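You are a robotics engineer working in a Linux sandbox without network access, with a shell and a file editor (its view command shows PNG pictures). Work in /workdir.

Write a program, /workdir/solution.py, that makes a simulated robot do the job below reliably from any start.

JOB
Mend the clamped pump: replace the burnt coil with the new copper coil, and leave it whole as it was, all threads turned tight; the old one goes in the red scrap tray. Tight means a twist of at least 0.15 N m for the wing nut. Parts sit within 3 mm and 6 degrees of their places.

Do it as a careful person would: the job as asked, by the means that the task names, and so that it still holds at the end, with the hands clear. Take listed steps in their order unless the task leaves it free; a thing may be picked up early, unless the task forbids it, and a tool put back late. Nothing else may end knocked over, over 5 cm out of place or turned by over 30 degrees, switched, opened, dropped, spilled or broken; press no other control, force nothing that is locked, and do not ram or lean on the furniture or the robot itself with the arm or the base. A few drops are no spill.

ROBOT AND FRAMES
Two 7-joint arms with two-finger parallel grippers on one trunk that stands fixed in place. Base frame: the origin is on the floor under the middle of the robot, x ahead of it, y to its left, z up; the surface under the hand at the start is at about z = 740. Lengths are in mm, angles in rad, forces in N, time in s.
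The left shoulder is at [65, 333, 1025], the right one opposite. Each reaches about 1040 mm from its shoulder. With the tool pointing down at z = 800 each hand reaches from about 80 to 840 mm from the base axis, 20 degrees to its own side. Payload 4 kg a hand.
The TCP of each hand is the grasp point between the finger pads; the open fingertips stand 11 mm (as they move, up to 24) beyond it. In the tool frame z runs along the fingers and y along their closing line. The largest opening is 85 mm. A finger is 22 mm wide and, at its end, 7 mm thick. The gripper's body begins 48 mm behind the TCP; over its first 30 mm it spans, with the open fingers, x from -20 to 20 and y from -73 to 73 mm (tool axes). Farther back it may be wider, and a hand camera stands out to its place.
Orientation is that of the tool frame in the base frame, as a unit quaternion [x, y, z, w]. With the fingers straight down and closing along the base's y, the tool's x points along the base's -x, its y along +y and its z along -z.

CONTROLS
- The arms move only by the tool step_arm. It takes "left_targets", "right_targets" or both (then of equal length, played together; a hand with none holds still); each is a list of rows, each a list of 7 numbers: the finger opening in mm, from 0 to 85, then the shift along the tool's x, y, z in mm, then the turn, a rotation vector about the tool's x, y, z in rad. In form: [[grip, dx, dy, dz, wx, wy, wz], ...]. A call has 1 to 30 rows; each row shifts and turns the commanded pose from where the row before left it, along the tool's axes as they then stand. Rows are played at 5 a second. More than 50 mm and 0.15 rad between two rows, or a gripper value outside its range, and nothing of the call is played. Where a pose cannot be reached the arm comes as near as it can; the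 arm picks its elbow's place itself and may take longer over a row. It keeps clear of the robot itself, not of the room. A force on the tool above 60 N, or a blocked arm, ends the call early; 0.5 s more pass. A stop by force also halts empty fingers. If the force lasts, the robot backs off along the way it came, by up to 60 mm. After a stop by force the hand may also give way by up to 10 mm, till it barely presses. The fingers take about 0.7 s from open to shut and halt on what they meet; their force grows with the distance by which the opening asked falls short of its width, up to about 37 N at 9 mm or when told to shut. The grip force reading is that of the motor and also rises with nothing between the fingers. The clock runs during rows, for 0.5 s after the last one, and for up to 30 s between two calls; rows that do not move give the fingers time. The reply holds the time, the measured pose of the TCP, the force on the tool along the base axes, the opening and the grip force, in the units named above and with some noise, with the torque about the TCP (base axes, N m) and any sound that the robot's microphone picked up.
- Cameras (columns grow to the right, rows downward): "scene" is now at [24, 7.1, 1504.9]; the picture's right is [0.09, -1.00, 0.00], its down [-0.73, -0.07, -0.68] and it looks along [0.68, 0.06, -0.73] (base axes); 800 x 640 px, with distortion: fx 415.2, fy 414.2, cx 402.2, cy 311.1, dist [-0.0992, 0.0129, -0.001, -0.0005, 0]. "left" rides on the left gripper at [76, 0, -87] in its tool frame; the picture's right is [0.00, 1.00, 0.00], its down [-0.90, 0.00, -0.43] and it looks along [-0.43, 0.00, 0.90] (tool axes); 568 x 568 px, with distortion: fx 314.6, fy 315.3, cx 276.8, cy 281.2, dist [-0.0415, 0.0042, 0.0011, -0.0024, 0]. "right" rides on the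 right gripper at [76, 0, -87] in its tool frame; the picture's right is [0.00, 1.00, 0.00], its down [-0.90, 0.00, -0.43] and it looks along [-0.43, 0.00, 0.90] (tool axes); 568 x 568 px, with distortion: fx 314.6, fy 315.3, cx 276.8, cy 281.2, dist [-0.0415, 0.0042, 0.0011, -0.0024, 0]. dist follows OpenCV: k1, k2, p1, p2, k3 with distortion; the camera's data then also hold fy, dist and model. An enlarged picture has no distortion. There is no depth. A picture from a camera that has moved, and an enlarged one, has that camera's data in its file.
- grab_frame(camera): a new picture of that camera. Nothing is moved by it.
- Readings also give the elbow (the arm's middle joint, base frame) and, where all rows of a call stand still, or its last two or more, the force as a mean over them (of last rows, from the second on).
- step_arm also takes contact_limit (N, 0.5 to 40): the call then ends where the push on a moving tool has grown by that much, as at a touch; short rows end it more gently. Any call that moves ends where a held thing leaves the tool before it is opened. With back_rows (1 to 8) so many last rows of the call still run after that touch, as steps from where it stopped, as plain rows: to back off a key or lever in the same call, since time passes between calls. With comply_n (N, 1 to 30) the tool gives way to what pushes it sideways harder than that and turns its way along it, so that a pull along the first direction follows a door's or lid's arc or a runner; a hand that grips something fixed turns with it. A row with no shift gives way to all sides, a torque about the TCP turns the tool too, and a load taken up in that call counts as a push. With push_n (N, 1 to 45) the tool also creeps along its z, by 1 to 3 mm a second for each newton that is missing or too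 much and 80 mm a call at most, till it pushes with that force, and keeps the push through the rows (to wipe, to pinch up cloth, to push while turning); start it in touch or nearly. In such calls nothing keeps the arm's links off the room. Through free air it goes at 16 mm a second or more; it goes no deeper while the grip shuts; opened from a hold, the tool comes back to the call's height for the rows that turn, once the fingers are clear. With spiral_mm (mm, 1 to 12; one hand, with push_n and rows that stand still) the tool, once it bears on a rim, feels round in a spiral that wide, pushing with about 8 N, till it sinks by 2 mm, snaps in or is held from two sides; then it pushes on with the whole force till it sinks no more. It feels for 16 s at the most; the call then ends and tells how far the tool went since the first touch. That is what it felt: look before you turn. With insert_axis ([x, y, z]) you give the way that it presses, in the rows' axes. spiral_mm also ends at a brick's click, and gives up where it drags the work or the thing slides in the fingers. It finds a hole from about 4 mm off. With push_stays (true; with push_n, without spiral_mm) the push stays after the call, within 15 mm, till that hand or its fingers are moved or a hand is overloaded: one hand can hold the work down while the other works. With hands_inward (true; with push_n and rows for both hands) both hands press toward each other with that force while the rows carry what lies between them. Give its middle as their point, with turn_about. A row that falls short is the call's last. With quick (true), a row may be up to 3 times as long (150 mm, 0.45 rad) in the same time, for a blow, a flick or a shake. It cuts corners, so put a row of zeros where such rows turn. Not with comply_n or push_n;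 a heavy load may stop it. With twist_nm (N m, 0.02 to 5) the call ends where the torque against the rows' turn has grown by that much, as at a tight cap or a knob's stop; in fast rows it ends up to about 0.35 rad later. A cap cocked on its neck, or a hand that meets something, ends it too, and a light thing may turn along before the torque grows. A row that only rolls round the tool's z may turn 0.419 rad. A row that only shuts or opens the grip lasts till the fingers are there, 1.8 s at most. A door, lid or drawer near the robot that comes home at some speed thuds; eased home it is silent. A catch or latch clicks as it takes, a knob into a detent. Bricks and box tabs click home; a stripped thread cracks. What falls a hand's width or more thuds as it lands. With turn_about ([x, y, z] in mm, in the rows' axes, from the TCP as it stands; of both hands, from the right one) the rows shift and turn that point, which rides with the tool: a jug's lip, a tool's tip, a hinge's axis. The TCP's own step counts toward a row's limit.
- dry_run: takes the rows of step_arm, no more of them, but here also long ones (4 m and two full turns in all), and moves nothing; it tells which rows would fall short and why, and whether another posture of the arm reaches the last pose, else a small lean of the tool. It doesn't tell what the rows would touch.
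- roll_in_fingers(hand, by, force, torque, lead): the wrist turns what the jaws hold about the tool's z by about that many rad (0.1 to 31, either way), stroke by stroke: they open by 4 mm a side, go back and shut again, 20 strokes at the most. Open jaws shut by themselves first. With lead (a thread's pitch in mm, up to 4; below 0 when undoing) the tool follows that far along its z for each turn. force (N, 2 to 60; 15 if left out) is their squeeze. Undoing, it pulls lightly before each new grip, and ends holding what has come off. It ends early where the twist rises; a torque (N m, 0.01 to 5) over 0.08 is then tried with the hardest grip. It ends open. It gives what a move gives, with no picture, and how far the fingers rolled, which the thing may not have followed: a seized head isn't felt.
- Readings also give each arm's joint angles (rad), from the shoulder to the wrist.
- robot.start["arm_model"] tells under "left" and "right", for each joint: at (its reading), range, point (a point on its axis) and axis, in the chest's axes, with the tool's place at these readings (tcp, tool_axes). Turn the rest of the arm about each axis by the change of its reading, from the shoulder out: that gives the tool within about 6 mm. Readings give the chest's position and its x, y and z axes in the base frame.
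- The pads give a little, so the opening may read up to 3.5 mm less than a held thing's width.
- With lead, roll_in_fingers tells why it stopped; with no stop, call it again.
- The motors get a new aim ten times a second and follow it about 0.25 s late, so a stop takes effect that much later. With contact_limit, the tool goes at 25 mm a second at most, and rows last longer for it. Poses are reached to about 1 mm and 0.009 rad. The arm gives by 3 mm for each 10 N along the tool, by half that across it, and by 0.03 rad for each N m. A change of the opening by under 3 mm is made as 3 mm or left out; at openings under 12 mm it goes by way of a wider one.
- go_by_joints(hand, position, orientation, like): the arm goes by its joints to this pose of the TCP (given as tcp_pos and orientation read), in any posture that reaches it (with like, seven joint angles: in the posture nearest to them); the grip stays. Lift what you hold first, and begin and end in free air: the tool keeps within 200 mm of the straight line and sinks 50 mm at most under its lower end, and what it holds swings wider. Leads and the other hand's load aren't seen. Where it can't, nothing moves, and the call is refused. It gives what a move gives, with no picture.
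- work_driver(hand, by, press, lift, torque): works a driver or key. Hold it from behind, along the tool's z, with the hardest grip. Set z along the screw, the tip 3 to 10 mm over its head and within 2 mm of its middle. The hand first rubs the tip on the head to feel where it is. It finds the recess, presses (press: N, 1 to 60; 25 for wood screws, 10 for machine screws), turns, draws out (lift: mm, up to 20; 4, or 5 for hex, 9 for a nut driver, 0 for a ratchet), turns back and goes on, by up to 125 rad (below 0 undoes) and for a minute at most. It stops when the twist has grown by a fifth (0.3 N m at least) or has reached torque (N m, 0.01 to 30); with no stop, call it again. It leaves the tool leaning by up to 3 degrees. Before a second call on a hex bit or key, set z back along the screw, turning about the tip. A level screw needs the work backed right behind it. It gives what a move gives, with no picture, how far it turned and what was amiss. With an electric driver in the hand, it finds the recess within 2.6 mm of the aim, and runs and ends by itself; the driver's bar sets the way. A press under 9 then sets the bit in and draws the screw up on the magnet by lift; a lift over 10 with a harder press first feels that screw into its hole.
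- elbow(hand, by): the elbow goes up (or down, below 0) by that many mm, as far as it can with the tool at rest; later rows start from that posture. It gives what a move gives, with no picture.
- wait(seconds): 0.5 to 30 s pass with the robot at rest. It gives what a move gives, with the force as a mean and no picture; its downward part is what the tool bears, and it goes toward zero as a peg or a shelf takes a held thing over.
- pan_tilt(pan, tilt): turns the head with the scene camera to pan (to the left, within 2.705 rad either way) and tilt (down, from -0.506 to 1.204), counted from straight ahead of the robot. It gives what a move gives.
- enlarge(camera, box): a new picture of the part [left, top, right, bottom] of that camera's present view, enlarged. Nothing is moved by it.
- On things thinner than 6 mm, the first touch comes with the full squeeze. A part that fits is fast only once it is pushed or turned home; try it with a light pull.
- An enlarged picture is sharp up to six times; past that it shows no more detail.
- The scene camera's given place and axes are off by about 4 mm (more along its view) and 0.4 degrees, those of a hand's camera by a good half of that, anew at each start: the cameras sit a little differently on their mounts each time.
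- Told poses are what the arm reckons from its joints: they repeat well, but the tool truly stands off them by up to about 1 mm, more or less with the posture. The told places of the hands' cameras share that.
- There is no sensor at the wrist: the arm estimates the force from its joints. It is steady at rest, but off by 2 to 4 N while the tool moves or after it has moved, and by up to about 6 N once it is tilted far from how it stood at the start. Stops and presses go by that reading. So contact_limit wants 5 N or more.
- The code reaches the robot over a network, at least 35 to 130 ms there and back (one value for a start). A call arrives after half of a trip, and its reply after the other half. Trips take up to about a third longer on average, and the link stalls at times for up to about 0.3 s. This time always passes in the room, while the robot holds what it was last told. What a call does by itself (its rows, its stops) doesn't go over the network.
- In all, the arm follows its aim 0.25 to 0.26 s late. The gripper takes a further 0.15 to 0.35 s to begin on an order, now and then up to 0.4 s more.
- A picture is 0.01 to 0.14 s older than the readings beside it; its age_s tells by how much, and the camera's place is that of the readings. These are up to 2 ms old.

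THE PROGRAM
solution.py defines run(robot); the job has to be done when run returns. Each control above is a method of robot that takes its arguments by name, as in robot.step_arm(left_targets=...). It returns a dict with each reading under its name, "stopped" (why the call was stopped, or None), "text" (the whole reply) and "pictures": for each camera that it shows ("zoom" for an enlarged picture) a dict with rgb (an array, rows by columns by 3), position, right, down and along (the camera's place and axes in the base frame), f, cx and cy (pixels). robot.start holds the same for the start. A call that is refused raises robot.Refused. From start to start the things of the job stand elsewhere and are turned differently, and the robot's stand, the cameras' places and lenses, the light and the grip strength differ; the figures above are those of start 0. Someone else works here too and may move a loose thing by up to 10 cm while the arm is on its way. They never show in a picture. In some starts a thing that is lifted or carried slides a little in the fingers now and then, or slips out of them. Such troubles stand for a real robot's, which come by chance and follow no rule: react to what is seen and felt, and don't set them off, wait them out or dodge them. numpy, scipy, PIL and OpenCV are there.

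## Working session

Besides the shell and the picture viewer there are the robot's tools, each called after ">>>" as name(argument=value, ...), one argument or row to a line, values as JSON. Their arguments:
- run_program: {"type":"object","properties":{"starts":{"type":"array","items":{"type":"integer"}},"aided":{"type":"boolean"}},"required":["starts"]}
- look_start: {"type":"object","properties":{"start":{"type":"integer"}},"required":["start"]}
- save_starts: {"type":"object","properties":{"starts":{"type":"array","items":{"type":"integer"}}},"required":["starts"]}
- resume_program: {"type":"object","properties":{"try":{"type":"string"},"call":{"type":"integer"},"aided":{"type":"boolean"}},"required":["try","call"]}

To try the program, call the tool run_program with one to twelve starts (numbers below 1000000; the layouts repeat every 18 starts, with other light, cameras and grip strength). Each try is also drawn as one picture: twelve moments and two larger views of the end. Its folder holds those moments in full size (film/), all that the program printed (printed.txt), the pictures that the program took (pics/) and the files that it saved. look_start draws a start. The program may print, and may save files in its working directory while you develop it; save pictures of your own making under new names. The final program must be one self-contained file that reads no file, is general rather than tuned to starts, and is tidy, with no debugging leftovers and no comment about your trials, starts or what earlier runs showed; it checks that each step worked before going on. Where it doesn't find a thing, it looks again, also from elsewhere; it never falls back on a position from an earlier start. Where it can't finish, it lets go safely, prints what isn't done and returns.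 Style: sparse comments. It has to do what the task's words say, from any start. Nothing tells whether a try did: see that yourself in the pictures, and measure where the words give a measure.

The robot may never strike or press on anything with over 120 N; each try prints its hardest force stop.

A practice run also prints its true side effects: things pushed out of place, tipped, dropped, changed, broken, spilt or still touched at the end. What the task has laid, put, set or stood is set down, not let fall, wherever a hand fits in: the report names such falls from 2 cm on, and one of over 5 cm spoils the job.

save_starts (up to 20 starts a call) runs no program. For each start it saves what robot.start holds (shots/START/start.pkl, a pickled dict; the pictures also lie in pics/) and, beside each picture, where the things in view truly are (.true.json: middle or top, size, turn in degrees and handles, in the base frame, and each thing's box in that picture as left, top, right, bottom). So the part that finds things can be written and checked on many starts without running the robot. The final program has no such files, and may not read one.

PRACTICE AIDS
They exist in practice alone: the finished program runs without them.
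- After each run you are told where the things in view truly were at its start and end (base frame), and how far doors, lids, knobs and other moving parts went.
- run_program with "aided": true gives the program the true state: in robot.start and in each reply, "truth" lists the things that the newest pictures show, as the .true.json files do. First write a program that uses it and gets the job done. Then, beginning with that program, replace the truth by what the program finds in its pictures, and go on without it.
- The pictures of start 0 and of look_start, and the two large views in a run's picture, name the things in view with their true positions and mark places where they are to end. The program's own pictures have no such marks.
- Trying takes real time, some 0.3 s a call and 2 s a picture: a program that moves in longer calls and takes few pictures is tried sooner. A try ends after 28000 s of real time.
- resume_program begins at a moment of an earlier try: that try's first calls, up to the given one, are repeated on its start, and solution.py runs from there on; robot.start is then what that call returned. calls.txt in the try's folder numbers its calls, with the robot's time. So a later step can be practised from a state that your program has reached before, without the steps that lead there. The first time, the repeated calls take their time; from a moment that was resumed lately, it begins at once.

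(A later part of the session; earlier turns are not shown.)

View /tmp/m.png

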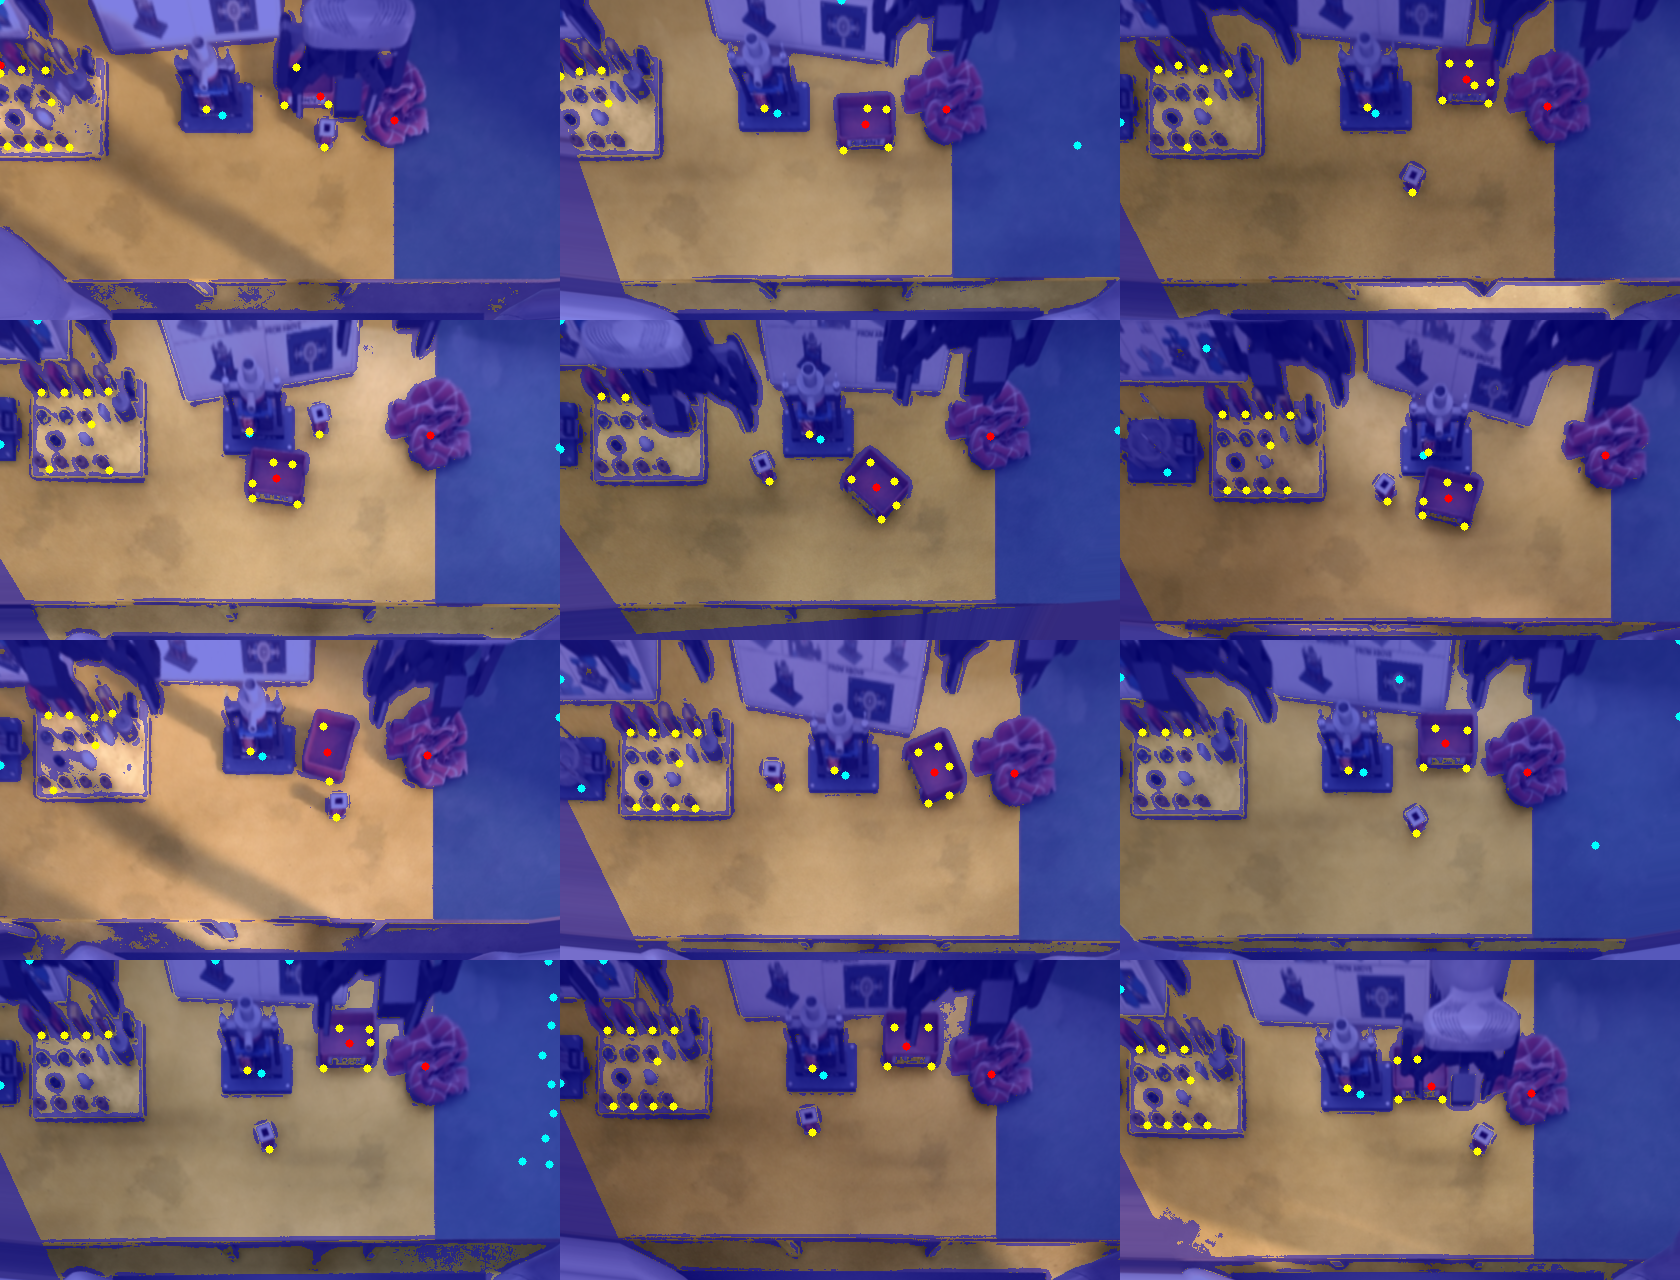

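```bash
cd /workdir; ls; ls runs; cat src/1_shapes.py
```

```text
dev
pics
runs
shots
solution.py
src
start0
002_start9
003_start9
004_start9
005_start9
006_start9
007_start9
"""Replace the burnt coil of the clamped pump.

Things are found by fitting wire models of them to enlarged camera pictures.
Poses are 4x4 matrices in mm; a part's origin is the middle of its underside.
"""
import copy

import cv2
import numpy as np
from scipy.spatial.transform import Rotation

PI = np.pi
X, Y, Z = np.eye(3)
inv = np.linalg.inv
norm = np.linalg.norm


# ---------------------------------------------------------------- geometry

def unit(v):
    return v / np.maximum(norm(v, axis=-1, keepdims=True), 1e-9)


def wrap(angle):
    return (angle + PI) % (2 * PI) - PI


def turn(vector):
    return Rotation.from_rotvec(vector).as_matrix()


def rotvec(matrix):
    return Rotation.from_matrix(matrix[:3, :3]).as_rotvec()


def frame(point=(0, 0, 0), axes=np.eye(3)):
    pose = np.eye(4)
    pose[:3, :3], pose[:3, 3] = axes, point
    return pose


def apply(pose, points):
    return np.asarray(points, float) @ pose[:3, :3].T + pose[:3, 3]


def raised(pose, height):
    return frame(Z * height) @ pose


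def nudged(pose, shift, spin, centre):
    """The pose turned about a point, then shifted, both in base axes."""
    return frame(centre + shift, turn(spin)) @ frame(-centre) @ pose


def heading(pose):
    return np.arctan2(pose[1, 0] - pose[0, 1], pose[0, 0] + pose[1, 1])


def lean(pose):
    return np.arccos(np.clip(pose[2, 2], -1, 1))


def grid(reach, step, u=X, v=Y):
    ticks = np.arange(-np.ceil(reach / step), np.ceil(reach / step) + 1) * step
    a, b = (m.ravel() for m in np.meshgrid(ticks, ticks))
    keep = np.hypot(a, b) <= reach + step / 2
    return np.outer(a[keep], u) + np.outer(b[keep], v)


# ------------------------------------------------------------------ shapes

class Prism:
    """A convex outline drawn out along z; a hole has rims but no body."""

    def __init__(self, outline, z0, z1, tint=None, hole=False):
        a = np.array(outline, float)
        if np.sum(a[:, 0] * np.roll(a[:, 1], -1) - a[:, 1] * np.roll(a[:, 0], -1)) < 0:
            a = a[::-1]
        b, count = np.roll(a, -1, 0), len(a)
        side = unit(np.c_[b[:, 1] - a[:, 1], a[:, 0] - b[:, 0], np.zeros(count)])
        up = np.tile(Z, (count, 1))
        a0, b0, a1, b1 = (np.c_[q, np.full(count, z)] for z in (z0, z1) for q in (a, b))
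        self.tint, self.hole = tint, hole
        self.normals = np.r_[side, [Z, -Z]]
        self.offsets = np.r_[np.sum(side * a0, 1), z1, -z0]
        # An edge is its two ends and the normals of its two faces.
        if hole:
            edges = [(a1, b1, up, up), (a0, b0, -up, -up)]
        else:
            edges = [(a1, b1, side, up), (a0, b0, side, -up), (a0, a1, side, np.roll(side, 1, 0))]
        self.edges = np.concatenate(edges, 1)

    def at(self, pose):
        other = copy.copy(self)
        other.normals = self.normals @ pose[:3, :3].T
        other.offsets = self.offsets + other.normals @ pose[:3, 3]
        other.edges = self.edges @ pose[:3, :3].T
        other.edges[:2] += pose[:3, 3]
        return other


def box(x, y, half_x, half_y, z0, z1, tint=None, hole=False, corner=0):
    arc = np.linspace(0, PI / 2, 5 if corner else 1)
    outline = [(x + sx * (half_x - corner + corner * np.cos(t)), y + sy * (half_y - corner + corner * np.sin(t)))
               for sx, sy in ((1, 1), (-1, 1), (-1, -1), (1, -1)) for t in arc[::sx * sy]]
    return Prism(outline, z0, z1, tint, hole)


def disc(x, y, radius, z0, z1, tint=None, hole=False, sides=None):
    sides = sides or (16 if radius < 5 else 24 if radius < 12 else 40)
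    t = np.arange(sides) * 2 * PI / sides
    radius *= 1 + (PI / sides) ** 2 / 3
    return Prism(np.c_[x + radius * np.cos(t), y + radius * np.sin(t)], z0, z1, tint, hole)


class Shape:
    """Prisms that form one rigid thing, with points along their edges."""

    def __init__(self, prisms, spacing=1.5):
        self.prisms = prisms
        self.solids = [p for p in prisms if not p.hole]
        a, b, first, second = np.concatenate([p.edges for p in prisms], 1)
        counts = np.maximum(1, np.round(norm(b - a, axis=1) / spacing)).astype(int)
        i = np.repeat(np.arange(len(a)), counts)
        t = np.concatenate([(np.arange(c) + 0.5) / c for c in counts])[:, None]
        points = a[i] + t * (b - a)[i]
        buried = sum(((points @ s.normals.T - s.offsets).max(1) < -0.3) for s in self.solids) > 0
        order = np.random.default_rng(0).permutation(np.flatnonzero(~buried))
        i = i[order]
        self.points, self.tangents = points[order], unit(b - a)[i]
        self.faces = first[i], second[i]
        bend = np.sum(first[i] * second[i], 1)
        self.rounded = (bend > 0.9) & (bend < 0.9999)
        self.middle = (a.min(0) + a.max(0)) / 2
        self.radius = norm(a - self.middle, axis=1).max()

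    def entry(self, origins, rays, slack=0.2):
        """For each solid, at which multiple of its ray each line enters it."""
        found = []
        for solid in self.solids:
            rate = rays @ solid.normals.T
            rate[np.abs(rate) < 1e-9] = 1e-9
            t = (solid.offsets - slack - origins @ solid.normals.T) / rate
            near = np.where(rate < 0, t, 0).max(1).clip(0)
            found.append(np.where(near < np.where(rate > 0, t, np.inf).min(1), near, np.inf))
        return np.array(found)

    def hides(self, points, eye):
        return self.entry(points, eye - points).min(0) < 1

    def facing(self, eye, most):
        """Indices of the edge points that show from a place."""
        first, second = (np.sum((eye - self.points) * n, 1) > 0 for n in self.faces)
        i = np.flatnonzero(np.where(self.rounded, first != second, first | second))[:most]
        return i[~self.hides(self.points[i], eye)]

    def gap(self, points):
        """Roughly, the least distance of the points from the body."""
        return min((points @ s.normals.T - s.offsets).max(1).min() for s in self.solids)


def joined(members):
    return Shape([p.at(pose) for shape, pose in members for p in shape.prisms], 2.0)


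BOTH = (-1, 1)
ACROSS_X = frame(axes=np.c_[Y, Z, X])
ACROSS_Y = frame(axes=np.c_[X, Z, -Y])
STUD_Y, STUD_TOP, LEG_Y, LEG_TOP = 53.0, 127.0, 21.0, 90.0

STAND = Shape(
    [box(0, 0, 54.8, 84.8, 0, 9.5, 'blue'), box(0, 0, 25.9, 62.4, 9.5, 23.5), box(0, 0, 16.8, 2, 23.5, 62)]
    + [disc(46 * s, 76 * t, 4.45, 9.5, 12.6, sides=6) for s in BOTH for t in BOTH]
    + [p for s in BOTH for p in (disc(0, STUD_Y * s, 6.35, 23.5, 96), disc(0, STUD_Y * s, 2.85, 96, 126.6),
                                 box(0, LEG_Y * s, 8.85, 6.75, 23.5, 89.7))], 2.0)


def coil_shape(flange, wire):
    return Shape([box(0, 0, 19, 17, 0, 1.8, flange), box(0, 0, 19, 17, 36.2, 38, flange),
                  box(0, 0, 17.5, 15.6, 1.8, 36.2, wire, corner=6), box(0, 0, 9.4, 7.45, 0, 38, hole=True)], 1.0)


COIL, BURNT_COIL = coil_shape('pale', 'red'), coil_shape('dark', 'dark')
BRIDGE = Shape(
    [box(0, 0, 16.95, 37.9, 0, 8.9, 'blue')]
    + [p for s in BOTH for p in (box(0, LEG_Y * s, 9.7, 7.8, 0, 8.9, hole=True), box(0, 27 * s, 23, 3, 4.2, 4.8))], 1.0)
HOUSING = Shape(
    [disc(0, 0, 13.2, 0, 23.5, 'dark'), disc(0, 0, 27.8, 23.5, 31.3, 'dark'), box(0, 0, 6.9, 47, 23.5, 30.7, 'dark'),
     disc(0, 0, 26.45, 31.3, 39), disc(0, 0, 21.15, 31.3, 39, hole=True), disc(0, 0, 5.8, 38, 52.2, 'pale')]
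    + [p for s in BOTH for p in (disc(0, STUD_Y * s, 8.9, 23.5, 39, 'dark'),
                                 disc(0, STUD_Y * s, 3.35, 23.5, 39, hole=True))])
COVER = Shape(
    [disc(0, 0, 28, 0, 21.8, 'pale'), disc(0, 0, 13.9, 21.8, 46, 'pale'), disc(0, 0, 15.2, 39.5, 41.5, 'pale'),
     disc(0, 0, 10.8, 0, 46, hole=True), box(0, 0, 7, 48, 0, 5.7, 'pale'),
     disc(0, 10.7, 8.5, -56, -20, 'pale').at(ACROSS_X)]
    + [p for s in BOTH for p in (disc(0, STUD_Y * s, 9, 0, 5.7, 'pale'), disc(0, STUD_Y * s, 3.4, 0, 5.7, hole=True))])
NUT = Shape(
    [disc(0, 0, 6.7, 0, 9, 'pale'), disc(0, 0, 3.3, 0, 9, hole=True)]
    + [Prism([(5.1 * s, 2.5), (14 * s, 7.6), (15.15 * s, 18), (9.3 * s, 18), (5.1 * s, 9)], -1.5, 1.5).at(ACROSS_Y)
       for s in BOTH], 0.6)
TRAY_FLOOR = 4.0
TRAY = Shape([box(0, 0, 65, 50, 0, 35, 'red', corner=8), box(0, 0, 61, 46, 0, 35, hole=True, corner=5)], 2.5)
TRAY_WALLS = Shape([box(0, 0, 65, 50, 0, TRAY_FLOOR)]
                   + [p for s in BOTH for p in (box(63 * s, 0, 2, 50, 0, 35), box(0, 48 * s, 65, 2, 0, 35))], 5.0)


def fingertip(opening):
    """How far the fingertips stand beyond the TCP; they swing out as they shut."""
    return np.sqrt(57.5 ** 2 - (opening / 2 - 5.7) ** 2) - 33


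def pads_shape(opening):
    tip = fingertip(opening)
    return Shape([box(0, s * (opening / 2 + 3.5), 11, 3.5, tip - 37.5, tip) for s in BOTH], 1.0)


def hand_shape(opening, whole=False):
    """The gripper in its tool frame; whole, with its camera and the wrist."""
    tip, half = fingertip(opening), opening / 2
    prisms = pads_shape(opening).prisms + [box(0, 0, 20, 37, -100, -48 if whole else -60)]
    for s in BOTH:
        finger = [(half + 7, tip - 8), (half + 12, tip - 12), (half + 18, tip - 40), (half + 31, tip - 55),
                  (half + 31, tip - 68), (half + 1, tip - 55), (half + 1, tip - 37)]
        link = [(half + 1, tip - 42), (half + 12, tip - 42), (20, -80), (7, -80)]
        prisms += [Prism(np.array(finger) * [s, 1], -13.5, 13.5).at(ACROSS_X),
                   Prism(np.array(link) * [s, 1], -20, 20).at(ACROSS_X)]
    if whole:
        prisms += [disc(0, 0, 42, -140, -78, sides=16), disc(0, 0, 48, -300, -140, sides=16),
                   box(80, 0, 22, 20, -120, -76), box(50, 0, 25, 48, -185, -140), box(0, 0, 20, half + 31, -80, -48)]
    return Shape(prisms, 4.0)
```

```bash
cd /workdir; cat src/2_vision.py
```

```text
# ------------------------------------------------------------------ vision

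def chroma(rgb):
    """Redness, blueness and lightness of colours."""
    r, g, b = np.moveaxis(rgb.astype(np.float32) + 4, -1, 0)
    return np.log(r / g), np.log(b / g), g


def tinted(rgb, tint):
    redness, blueness, light = chroma(rgb)
    if tint == 'red':
        return (redness > 0.36) & (light > 20)
    if tint == 'blue':
        return (blueness - redness > 0.03) & (redness < 0.06)
    if tint == 'pale':
        return (redness - blueness < 0.3) & (redness > -0.1) & (blueness < 0.1) & (light > 70)
    return (light < 60) | ((light < 150) & (redness - blueness < 0.3))


class Shot:
    """An undistorted picture, its camera, and the known things that may hide others."""

    def __init__(self, picture, mount, blockers=()):
        self.rgb = np.asarray(picture['rgb'])
        self.f, self.centre = picture['f'], np.array([picture['cx'], picture['cy']])
        self.told = frame(picture['position'], np.c_[picture['right'], picture['down'], picture['along']])
        self.pose = self.told @ mount
        self.blockers = list(blockers)
        self.size = np.array(self.rgb.shape[1::-1])
        self.tone = np.sqrt(self.rgb.astype(np.float32) * 255)
        self.smooth = cv2.GaussianBlur(self.tone, (0, 0), 1.0)

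    @property
    def eye(self):
        return self.pose[:3, 3]

    def project(self, points):
        local = apply(inv(self.pose), points)
        return self.centre + self.f * local[..., :2] / np.maximum(local[..., 2:], 1)

    def rays(self, uv):
        return np.c_[(uv - self.centre) / self.f, np.ones(len(uv))] @ self.pose[:3, :3].T

    def inside(self, uv, border=3):
        return ((uv >= border) & (uv < self.size - border)).all(-1)

    def scale(self, point):
        """Pixels to the mm at a point."""
        return self.f / max((point - self.eye) @ self.pose[:3, 2], 10)

    def sample(self, image, uv):
        uv = uv.astype(np.float32)
        return cv2.remap(image, uv[..., 0], uv[..., 1], cv2.INTER_LINEAR, borderMode=cv2.BORDER_REPLICATE)

    def blocked(self, points, others=()):
        hidden = np.zeros(len(points), bool)
        for shape, pose in [*self.blockers, *others]:
            back = inv(pose)
            hidden |= shape.hides(apply(back, points), apply(back, self.eye))
        return hidden

    def outline(self, shape, pose, others=(), most=1500):
        """The visible edge points of a thing, their pixels and the edges' normals there."""
        i = shape.facing(apply(inv(pose), self.eye), most)
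        points, tangents = apply(pose, shape.points[i]), shape.tangents[i] @ pose[:3, :3].T
        uv = self.project(points)
        along = self.project(points + 0.1 * tangents) - uv
        keep = self.inside(uv) & ~self.blocked(points, others)
        keep &= norm(along, axis=1) > 0.02 * self.scale(apply(pose, shape.middle))
        return points[keep], uv[keep], unit(along[keep])[:, ::-1] * [1, -1]

    def edges_near(self, uv, normals, reach):
        """How far along each normal an edge lies, and how clear it is (0 to 1)."""
        steps = np.arange(-np.ceil(reach) - 1, np.ceil(reach) + 1.1, 0.5)
        line = uv[:, None] + steps[:, None] * normals[:, None]
        tangents = normals[:, None, ::-1] * [1, -1]
        left, mid, right = (self.sample(self.smooth, line + a * tangents) for a in (-1.5, 0, 1.5))
        profile = (left + mid + right) / 3
        across = norm(profile[:, 2:] - profile[:, :-2], axis=2)
        lengthwise = norm(right - left, axis=2)[:, 2:-2] / 3
        inner, steps = across[:, 1:-1], steps[2:-2]
        peak = (inner >= across[:, 2:]) & (inner > across[:, :-2]) & (inner > 2 * lengthwise) & (inner > 2.5)
        merit = peak * np.minimum(inner, 20) * np.exp(-(1.3 * steps / reach) ** 2)
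        i, j = np.arange(len(uv)), merit.argmax(1)
        a, b, c = across[i, j], across[i, j + 1], across[i, j + 2]
        offset = steps[j] + np.clip(0.25 * (a - c) / np.minimum(a - 2 * b + c, -1e-6), -0.5, 0.5)
        return offset, peak[i, j] * np.minimum(b / 10, 1)

    def edge_maps(self, shrink):
        """How much each pixel of a shrunk copy looks like an edge, for eight directions."""
        small = cv2.resize(self.tone, None, fx=shrink, fy=shrink, interpolation=cv2.INTER_AREA)
        small = cv2.GaussianBlur(small, (0, 0), 0.7)
        gx, gy = (cv2.Sobel(small, cv2.CV_32F, a, 1 - a) / 8 for a in (1, 0))
        total = (gx * gx + gy * gy).sum(2) + 1e-6
        maps = []
        for angle in np.arange(8) * PI / 8:
            energy = ((np.cos(angle) * gx + np.sin(angle) * gy) ** 2).sum(2).astype(np.float32)
            response = energy / (energy + 25) * (energy / total) ** 4
            response = (response + cv2.dilate(response, np.ones((3, 3)))) / 2
            maps.append(np.pad(response - 0.6 * cv2.GaussianBlur(response, (0, 0), 6), 1))
        return np.array(maps)

    def tint_share(self, shape, pose, others=()):
        """The share of a thing's visible surface that has the colour it should."""
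        middle = apply(pose, shape.middle)
        uv = self.project(middle) + grid(1, 0.06)[:, :2] * shape.radius * self.scale(middle)
        uv = uv[self.inside(uv)]
        if not len(uv):
            return 0.0
        rays, back = self.rays(uv), inv(pose)
        t = shape.entry(apply(back, self.eye)[None], rays @ back[:3, :3].T, 0.6)
        hit = np.flatnonzero(np.isfinite(t.min(0)))
        hit = hit[~self.blocked(self.eye + rays[hit] * t.min(0)[hit, None], others)]
        tints = np.array([s.tint or '' for s in shape.solids])[t.argmin(0)[hit]]
        rgb = self.rgb[uv[hit, 1].astype(int), uv[hit, 0].astype(int)]
        good = sum(tinted(rgb[tints == name], name).sum() for name in set(tints) - {''})
        return good / (np.sum(tints != '') + 3)


def scan(shot, shape, poses, shifts, step, others=(), keep=4):
    """The best few of all the poses at all the shifts, judged by the picture's edges."""
    shrink = min(1.0, 1.6 / (step * shot.scale(apply(poses[0], shape.middle))))
    maps = shot.edge_maps(shrink)
    rows, cols = maps.shape[1:]
    moves = (shifts @ shot.pose[:3, :3]).astype(np.float32)
    found = []
    for pose in poses:
        points, _, normals = shot.outline(shape, pose, others, 320)
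        if len(points) < 12:
            continue
        way = np.round(np.arctan2(normals[:, 1], normals[:, 0]) * 8 / PI).astype(int) % 8
        x, y, z = (apply(inv(shot.pose), points).astype(np.float32)[:, None] + moves).transpose(2, 0, 1)
        u, v = (np.clip(a / z * (shot.f * shrink) + np.float32((c + 0.5) * shrink + 1), 0, top - 1).astype(np.int32)
                for a, c, top in ((x, shot.centre[0], cols), (y, shot.centre[1], rows)))
        score = maps[way[:, None], v, u].sum(0) / (len(points) + 20)
        found.append((score.max(), frame(shifts[score.argmax()]) @ pose))
    best = []
    for _, pose in sorted(found, key=lambda item: -item[0]):
        probe = shape.points[:30]
        if all(norm(apply(pose, probe) - apply(other, probe), axis=1).mean() > 1.5 * step for other in best):
            best.append(pose)
            if len(best) == keep:
                break
    return best


def pull(shot, shape, pose, reach, others=()):
    """Edge points, their misfit in pixels, its weight, and its change with a shift of the point."""
    points, uv, normals = shot.outline(shape, pose, others)
    if not len(points):
        return points, np.zeros(0), np.zeros(0), points
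    reach = max(2.0, reach * shot.scale(apply(pose, shape.middle)))
    offset, clarity = shot.edges_near(uv, normals, reach)
    x, y, z = apply(inv(shot.pose), points).T
    slope = np.c_[normals, -(normals[:, 0] * x + normals[:, 1] * y) / z] * (shot.f / z)[:, None]
    return points, offset, clarity / (1 + (2.5 * offset / reach) ** 2) / 9, slope @ shot.pose[:3, :3].T


def refine(shot, shape, pose, play, reach, others=(), axes=np.eye(3)):
    """Fit a pose to the edges; play is how freely it may shift and turn along the axes."""
    spread = np.kron(np.eye(2), axes) * np.asarray(play, float)
    start, centre, state = pose, apply(pose, shape.middle), np.zeros(6)
    for share in (1, 0.8, 0.6, 0.4, 0.3, 0.2):
        points, offset, weight, slope = pull(shot, shape, pose, reach * share, others)
        rate = np.c_[slope, np.cross(points - apply(pose, shape.middle), slope)] @ spread
        state += np.linalg.solve(rate.T @ (rate * weight[:, None]) + np.eye(6), rate.T @ (weight * offset) - state)
        pose = nudged(start, *np.split(spread @ state, 2), centre)
    return pose


def agreement(shot, shape, pose, others=()):
    """The share of a thing's edges that the picture shows where the pose puts them."""
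    _, uv, normals = shot.outline(shape, pose, others)
    if not len(uv):
        return 0.0
    near = max(1.2, 0.35 * shot.scale(apply(pose, shape.middle)))
    offset, clarity = shot.edges_near(uv, normals, 1.5 * near)
    return np.sum(np.minimum(2 * clarity, 1) * (np.abs(offset) < near)) / (len(uv) + 20)


def match(shot, shape, poses, shifts, step, play, others=(), axes=np.eye(3), keep=4):
    """The merit and the pose of the best fit of a thing near the poses."""
    best = (0.0, poses[0])
    for pose in scan(shot, shape, poses, shifts, step, others, keep):
        pose = refine(shot, shape, pose, play, 1.5 * step, others, axes)
        merit = agreement(shot, shape, pose, others) * min(1.0, 0.3 + 1.4 * shot.tint_share(shape, pose, others))
        if merit > best[0]:
            best = (merit, pose)
    return best


def calibrate(views, shape, pose, fixed):
    """Fit a hand camera's mount and the pump's pose to several views of it and of the finger pads.

    A view is a shot and the pose of what it shows: None for the pump, else the pads' shape and pose.
    """
    spread = np.r_[2.5, 2.5, 3.5, [0.005] * 3, [0.5] * 3 if fixed else [8, 8, 2], 0.0005, 0.0005, 0.03,
                   [0.4] * 3 * len(views)]
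    state, start, mount = np.zeros(len(spread)), pose, np.eye(4)
    for reach in (5, 4, 3, 2.5, 2, 1.5, 1, 0.7, 0.5, 0.4):
        stiffness, force = np.eye(len(state)), -state
        for k, (shot, pads) in enumerate(views):
            points, offset, weight, slope = pull(shot, *(pads or (shape, pose)), reach)
            rate = np.zeros((len(points), len(state)))
            rate[:, :3] = -slope @ shot.pose[:3, :3]
            rate[:, 3:6] = -np.cross(points - shot.eye, slope) @ shot.pose[:3, :3]
            if not pads:
                rate[:, 6:12] = np.c_[slope, np.cross(points - pose[:3, 3], slope)]
            rate[:, 12 + 3 * k:15 + 3 * k] = -slope
            rate *= spread
            stiffness = stiffness + rate.T @ (rate * weight[:, None])
            force = force + rate.T @ (weight * offset)
        state = state + np.linalg.solve(stiffness, force)
        value = np.split(state * spread, len(state) // 3)
        mount, pose = frame(value[0], turn(value[1])), nudged(start, value[2], value[3], start[:3, 3])
        for (shot, _), sag in zip(views, value[4:]):
            shot.pose = frame(sag) @ shot.told @ mount
    return mount, pose


class Plan:
    """A picture redrawn as a view of the bench from above."""

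    CELL = 2.5
    POINTS = np.stack(np.meshgrid(np.arange(150, 950, CELL), np.arange(-650, 750, CELL), indexing='ij'), -1)

    def __init__(self, shot, height):
        uv = shot.project(np.dstack([self.POINTS, np.full(self.POINTS.shape[:2], height)]))
        self.shown = shot.inside(uv)
        self.rgb = shot.sample(cv2.GaussianBlur(shot.rgb, (0, 0), 0.8), uv)

    def patches(self, mask, size, least):
        """The middles of the places where the mask is dense, the densest first."""
        cells = max(3, int(size / self.CELL) | 1)
        density = cv2.GaussianBlur((mask & self.shown).astype(np.float32), (0, 0), cells / 3)
        peaks = (density >= cv2.dilate(density, np.ones((cells, cells)))) & (density > least)
        places = []
        for place in self.POINTS[peaks][np.argsort(-density[peaks])]:
            if all(norm(place - other) > size / 2 for other in places):
                places.append(place)
        return places

    def bare(self, around):
        """Where nothing but the bench top shows."""
        redness, blueness, light = chroma(cv2.GaussianBlur(self.rgb, (0, 0), 1.0))
        near = self.shown & (norm(self.POINTS - around[:2], axis=2) < 350) & (redness > 0.05)
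        plain = self.shown & (light > 0.45 * np.median(light[near]))
        for channel, slack in ((redness, 0.09), (blueness, 0.11)):
            plain &= np.abs(channel - np.median(channel[near])) < slack
        shade = np.log(light)
        return plain & (np.abs(shade - cv2.GaussianBlur(shade, (0, 0), 3.0)) < 0.06)
```

```bash
cd /workdir; cat dev/base.py dev/aid.py dev/geo.py dev/mont.py; ls dev; cat dev/t1.py
```

```text
import numpy as np, cv2, json, pickle
from scipy.spatial.transform import Rotation as Rot
PI = np.pi
np.set_printoptions(precision=2, suppress=True, linewidth=200)

def down(yaw=0.0, pitch=0.0):
    R0 = np.diag([-1.0, 1.0, -1.0])
    return Rot.from_euler('z', yaw).as_matrix() @ Rot.from_euler('y', pitch).as_matrix() @ R0

def tip(w):
    return 11 + np.sqrt(57.5**2 - (w / 2 - 5.7)**2) - 44

class Arm:
    def __init__(s, robot, side):
        s.r, s.side = robot, side
        s.take(robot.start)
        s.grip = 85.0 if s.w > 84 else s.w
        if s.rep[side + '_finger_force'] > 8: s.grip = 0.0
        s.sync()
    def sync(s):
        s.cp, s.cR = s.p.copy(), s.R.copy()
    def take(s, rep):
        s.rep = rep
        s.p = np.array(rep[s.side + '_tcp_pos'], float)
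        s.R = Rot.from_quat(rep[s.side + '_orientation']).as_matrix()
        s.w = rep[s.side + '_grip_width']
        s.f = np.array(rep[s.side + '_ft_force'], float)
        s.m = np.array(rep[s.side + '_moment'], float)
        return rep
    def rows(s, p=None, R=None, grip=None, step=45.0, astep=0.14):
        if grip is not None: s.grip = grip
        p = s.cp if p is None else np.array(p, float)
        R = s.cR if R is None else R
        rv = Rot.from_matrix(s.cR.T @ R).as_rotvec()
        n = int(max(1, np.ceil(np.linalg.norm(p - s.cp) / step), np.ceil(np.linalg.norm(rv) / astep)))
        out = []
        Rc = s.cR
        for i in range(n):
            d = Rc.T @ (p - s.cp) / n
            out.append([float(s.grip)] + d.tolist() + (rv / n).tolist())
            Rc = Rc @ Rot.from_rotvec(rv / n).as_matrix()
        s.cp, s.cR = p.copy(), Rc
        return out
    def roll(s, a, step=0.4, dz=0.0):
        n = int(np.ceil(abs(a) / step))
        s.cR = s.cR @ Rot.from_rotvec([0, 0, a]).as_matrix()
        s.cp = s.cp + s.cR[:, 2] * dz
        return [[float(s.grip), 0, 0, dz / n, 0, 0, a / n]] * n
    def still(s, n=1):
        return [[float(s.grip), 0, 0, 0, 0, 0, 0]] * n
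    def play(s, rows, **kw):
        for i in range(0, len(rows), 30):
            rep = s.take(s.r.step_arm(**{s.side + '_targets': rows[i:i + 30]}, **kw))
            if rep['stopped']:
                print('STOP', rep['stopped'])
                s.sync()
                break
        return rep
    def go(s, p=None, R=None, grip=None, step=45.0, astep=0.14, **kw):
        return s.play(s.rows(p, R, grip, step, astep), **kw)
    def joints(s, p, R, like):
        s.take(s.r.go_by_joints(hand=s.side, position=list(map(float, p)), orientation=Rot.from_matrix(R).as_quat().tolist(), like=like))
        s.cp, s.cR = np.array(p, float), R
    def st(s, n, *names):
        rep = s.rep
        e = np.degrees(Rot.from_matrix(s.R @ s.cR.T).as_rotvec())
        print(n, rep['time_s'], s.p, 'e', s.p - s.cp, e, 'w', s.w, rep[s.side + '_finger_force'], 'F', s.f, 'M', s.m, rep['stopped'] or '', tr(rep, *names) if names else '', rep.get('sound', ''))
    def shot(s, n, box=None):
        if box:
            rep = s.r.enlarge(camera=s.side, box=box)
            save(n, rep['pictures']['zoom'])
        else:
            rep = s.r.grab_frame(camera=s.side)
            save(n, rep['pictures'][s.side])
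        return rep

def tr(rep, *names):
    return [(*t.get('centre', t.get('top')), t.get('yaw'), t.get('tilt')) for t in rep.get('truth', []) if t['name'] in names]

def save(name, pic):
    cv2.imwrite(name + '.png', pic['rgb'][..., ::-1])
    json.dump({k: (np.asarray(v).tolist()) for k, v in pic.items() if k != 'rgb'}, open(name + '.json', 'w'))
def view(L, n, yaw, pitch, dist, tgt, half=90):
    R = down(yaw, pitch)
    al = R @ np.array([-0.431, 0, 0.902])
    cam = np.array(tgt, float) - al * dist
    p = cam - R @ np.array([76, 0, -87.])
    goyaw(L, p, yaw, pitch)
    L.play(L.still(2))
    L.shot(n, [277 - half, 281 - half, 277 + half, 281 + half])

def yaw_of(R):
    return np.arctan2(-R[0, 1], R[1, 1]) % (2 * PI)

def goyaw(L, p, yaw, pitch=0.0, grip=None):
    y0 = yaw_of(L.cR)
    rows = []
    if abs(yaw - y0) > 2.5:
        rows = L.rows((L.cp + np.array(p)) / 2, down((yaw + y0) / 2), grip)
    L.play(rows + L.rows(p, down(yaw, pitch), grip))

def unscrew(L, N):
    goyaw(L, [N[0], N[1], 930], PI, grip=16)
    z = 891.5
    L.go([N[0], N[1], z], step=10)
    L.go(grip=0)
    L.play(L.roll(-PI / 2, 0.14))
    for k in range(20):
        if k > 9:
            z0 = L.p[2]
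            L.play(L.rows(L.cp + [0, 0, 4], step=2) + L.still(1)); L.st('pull', 'wing nut')
            if L.p[2] - z0 > 1.5: break
            L.go(L.cp - [0, 0, 4])
        L.go(grip=16)
        z = 891.75 + k * 0.5
        L.play(L.rows(L.cp + [0, 0, 13]) + L.still() + L.roll(PI) + L.still() + L.rows([N[0], N[1], z], step=7))
        L.go(grip=0)
        L.play(L.roll(-PI, dz=0.0))
    L.go(L.cp + [0, 0, 25], step=5)

def setdown(L, xy, z, yaw, opening, name, zc=950):
    L.go([L.cp[0], L.cp[1], max(zc, L.cp[2])], step=20)
    goyaw(L, [xy[0], xy[1], zc], yaw)
    L.go([xy[0], xy[1], z + 8], step=30); L.st('above', name)
    L.go([xy[0], xy[1], z - 4], step=2, contact_limit=5); L.st('touch', name)
    L.go(grip=opening); L.st('open', name)
    L.go(L.cp + [0, 0, 70], step=20); L.st('up', name)

def pick(L, xy, ztip, yaw, opening, width, name, lift):
    goyaw(L, [xy[0], xy[1], 950], yaw, grip=opening)
    L.go([xy[0], xy[1], ztip + tip(width)], step=15, contact_limit=12); L.st('down', name)
    L.shot(name[:3] + '_pre')
    L.go(grip=0); L.st('grip', name)
    L.shot(name[:3] + '_grip')
    L.go(L.cp + [0, 0, lift], step=4); L.st('lift', name)
    L.shot(name[:3] + '_lift')
import json, numpy as np, cv2
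def load(n):
    d=json.load(open(n+'.json'))
    d={k:(np.array(v) if isinstance(v,list) else v) for k,v in d.items()}
    d['rgb']=cv2.imread(n+'.png')[...,::-1].copy()
    return d
def ray(c,u,v,flip=True):
    if flip: u=c['rgb'].shape[1]-1-u; v=c['rgb'].shape[0]-1-v
    return c['along']+c['right']*(u-c['cx'])/c['f']+c['down']*(v-c['cy'])/c['f']
def onp(c,u,v,ax,val,O=np.zeros(3)):
    d=ray(c,u,v); t=(val+O[ax]-c['position'][ax])/d[ax]
    return np.round(c['position']+t*d-O,1)
def tri(obs,O=np.zeros(3)):
    A=np.zeros((3,3));b=np.zeros(3)
    for c,u,v in obs:
        d=ray(c,u,v);d/=np.linalg.norm(d);M=np.eye(3)-np.outer(d,d);A+=M;b+=M@c['position']
    return np.round(np.linalg.solve(A,b)-O,1)
import sys
from PIL import Image, ImageDraw
def mont(files, out='/tmp/m.png', cols=3, rot=0, size=None):
    ims=[Image.open(f).convert('RGB').rotate(rot,expand=True) for f in files]
    if size: ims=[i.resize((size,int(size*i.height/i.width)),Image.LANCZOS) for i in ims]
    w=max(i.width for i in ims);h=max(i.height for i in ims)
    W=Image.new('RGB',(w*min(cols,len(ims)),h*((len(ims)+cols-1)//cols)))
    for k,i in enumerate(ims):
        ImageDraw.Draw(i).text((3,3),'/'.join(files[k].split('/')[-2:]),fill=(255,255,0))
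        W.paste(i,((k%cols)*w,(k//cols)*h))
    W.save(out)
if __name__=='__main__':
    import argparse
    a=argparse.ArgumentParser();a.add_argument('f',nargs='+');a.add_argument('-o',default='/tmp/m.png');a.add_argument('-c',type=int,default=3);a.add_argument('-r',type=int,default=0);a.add_argument('-s',type=int,default=None)
    a=a.parse_args();mont(a.f,a.o,a.c,a.r,a.s)
aid.py
base.py
col.py
dims.py
e1.py
e2.py
e3.py
e4.py
e5.py
e6.py
geo.py
mont.py
t1.py
v1.py
exec(open('/workdir/src/1_shapes.py').read()+open('/workdir/src/2_vision.py').read())
import pickle,json,time
np.set_printoptions(precision=2,suppress=True,linewidth=200)
def und(c):
    K=np.array([[c['f'],0,c['cx']],[0,c['fy'],c['cy']],[0,0,1]]);K2=K.copy();K2[1,1]=c['f']
    return dict(c,rgb=cv2.undistort(c['rgb'],K,np.array(c['dist']),None,K2))
ims=[]
for s in range(18):
    st=pickle.load(open(f'../shots/{s}/start.pkl','rb'))
    T={t['name']:t for t in json.load(open(f'../shots/{s}/pics/000_scene.true.json'))['things'] if 'size' in t}
    P=np.array(T['rotor housing']['centre'])
    sh=Shot(und(st['pictures']['scene']),np.eye(4))
    pl=Plan(sh,740);b=pl.bare(P-[150,0,0])
    im=pl.rgb.copy();im[~b]=im[~b]*.5+[0,0,100]
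    def mark(ps,c):
        for p in ps: cv2.circle(im,(int((p[1]+650)/2.5),int((p[0]-150)/2.5)),4,c,-1)
    mark(pl.patches(tinted(pl.rgb,'blue'),130,.15),(0,255,255))
    p2=Plan(sh,760)
    mark(p2.patches(tinted(p2.rgb,'red'),100,.4),(255,0,0))
    r,bl,l=chroma(p2.rgb)
    mark(p2.patches(tinted(p2.rgb,'red')&(bl<-.33),30,.1),(255,255,0))
    ims.append(im[::-1,::-1])
cv2.imwrite('/tmp/m.png',np.vstack([np.hstack(ims[i*3:i*3+3]) for i in range(4)])[...,::-1])
```

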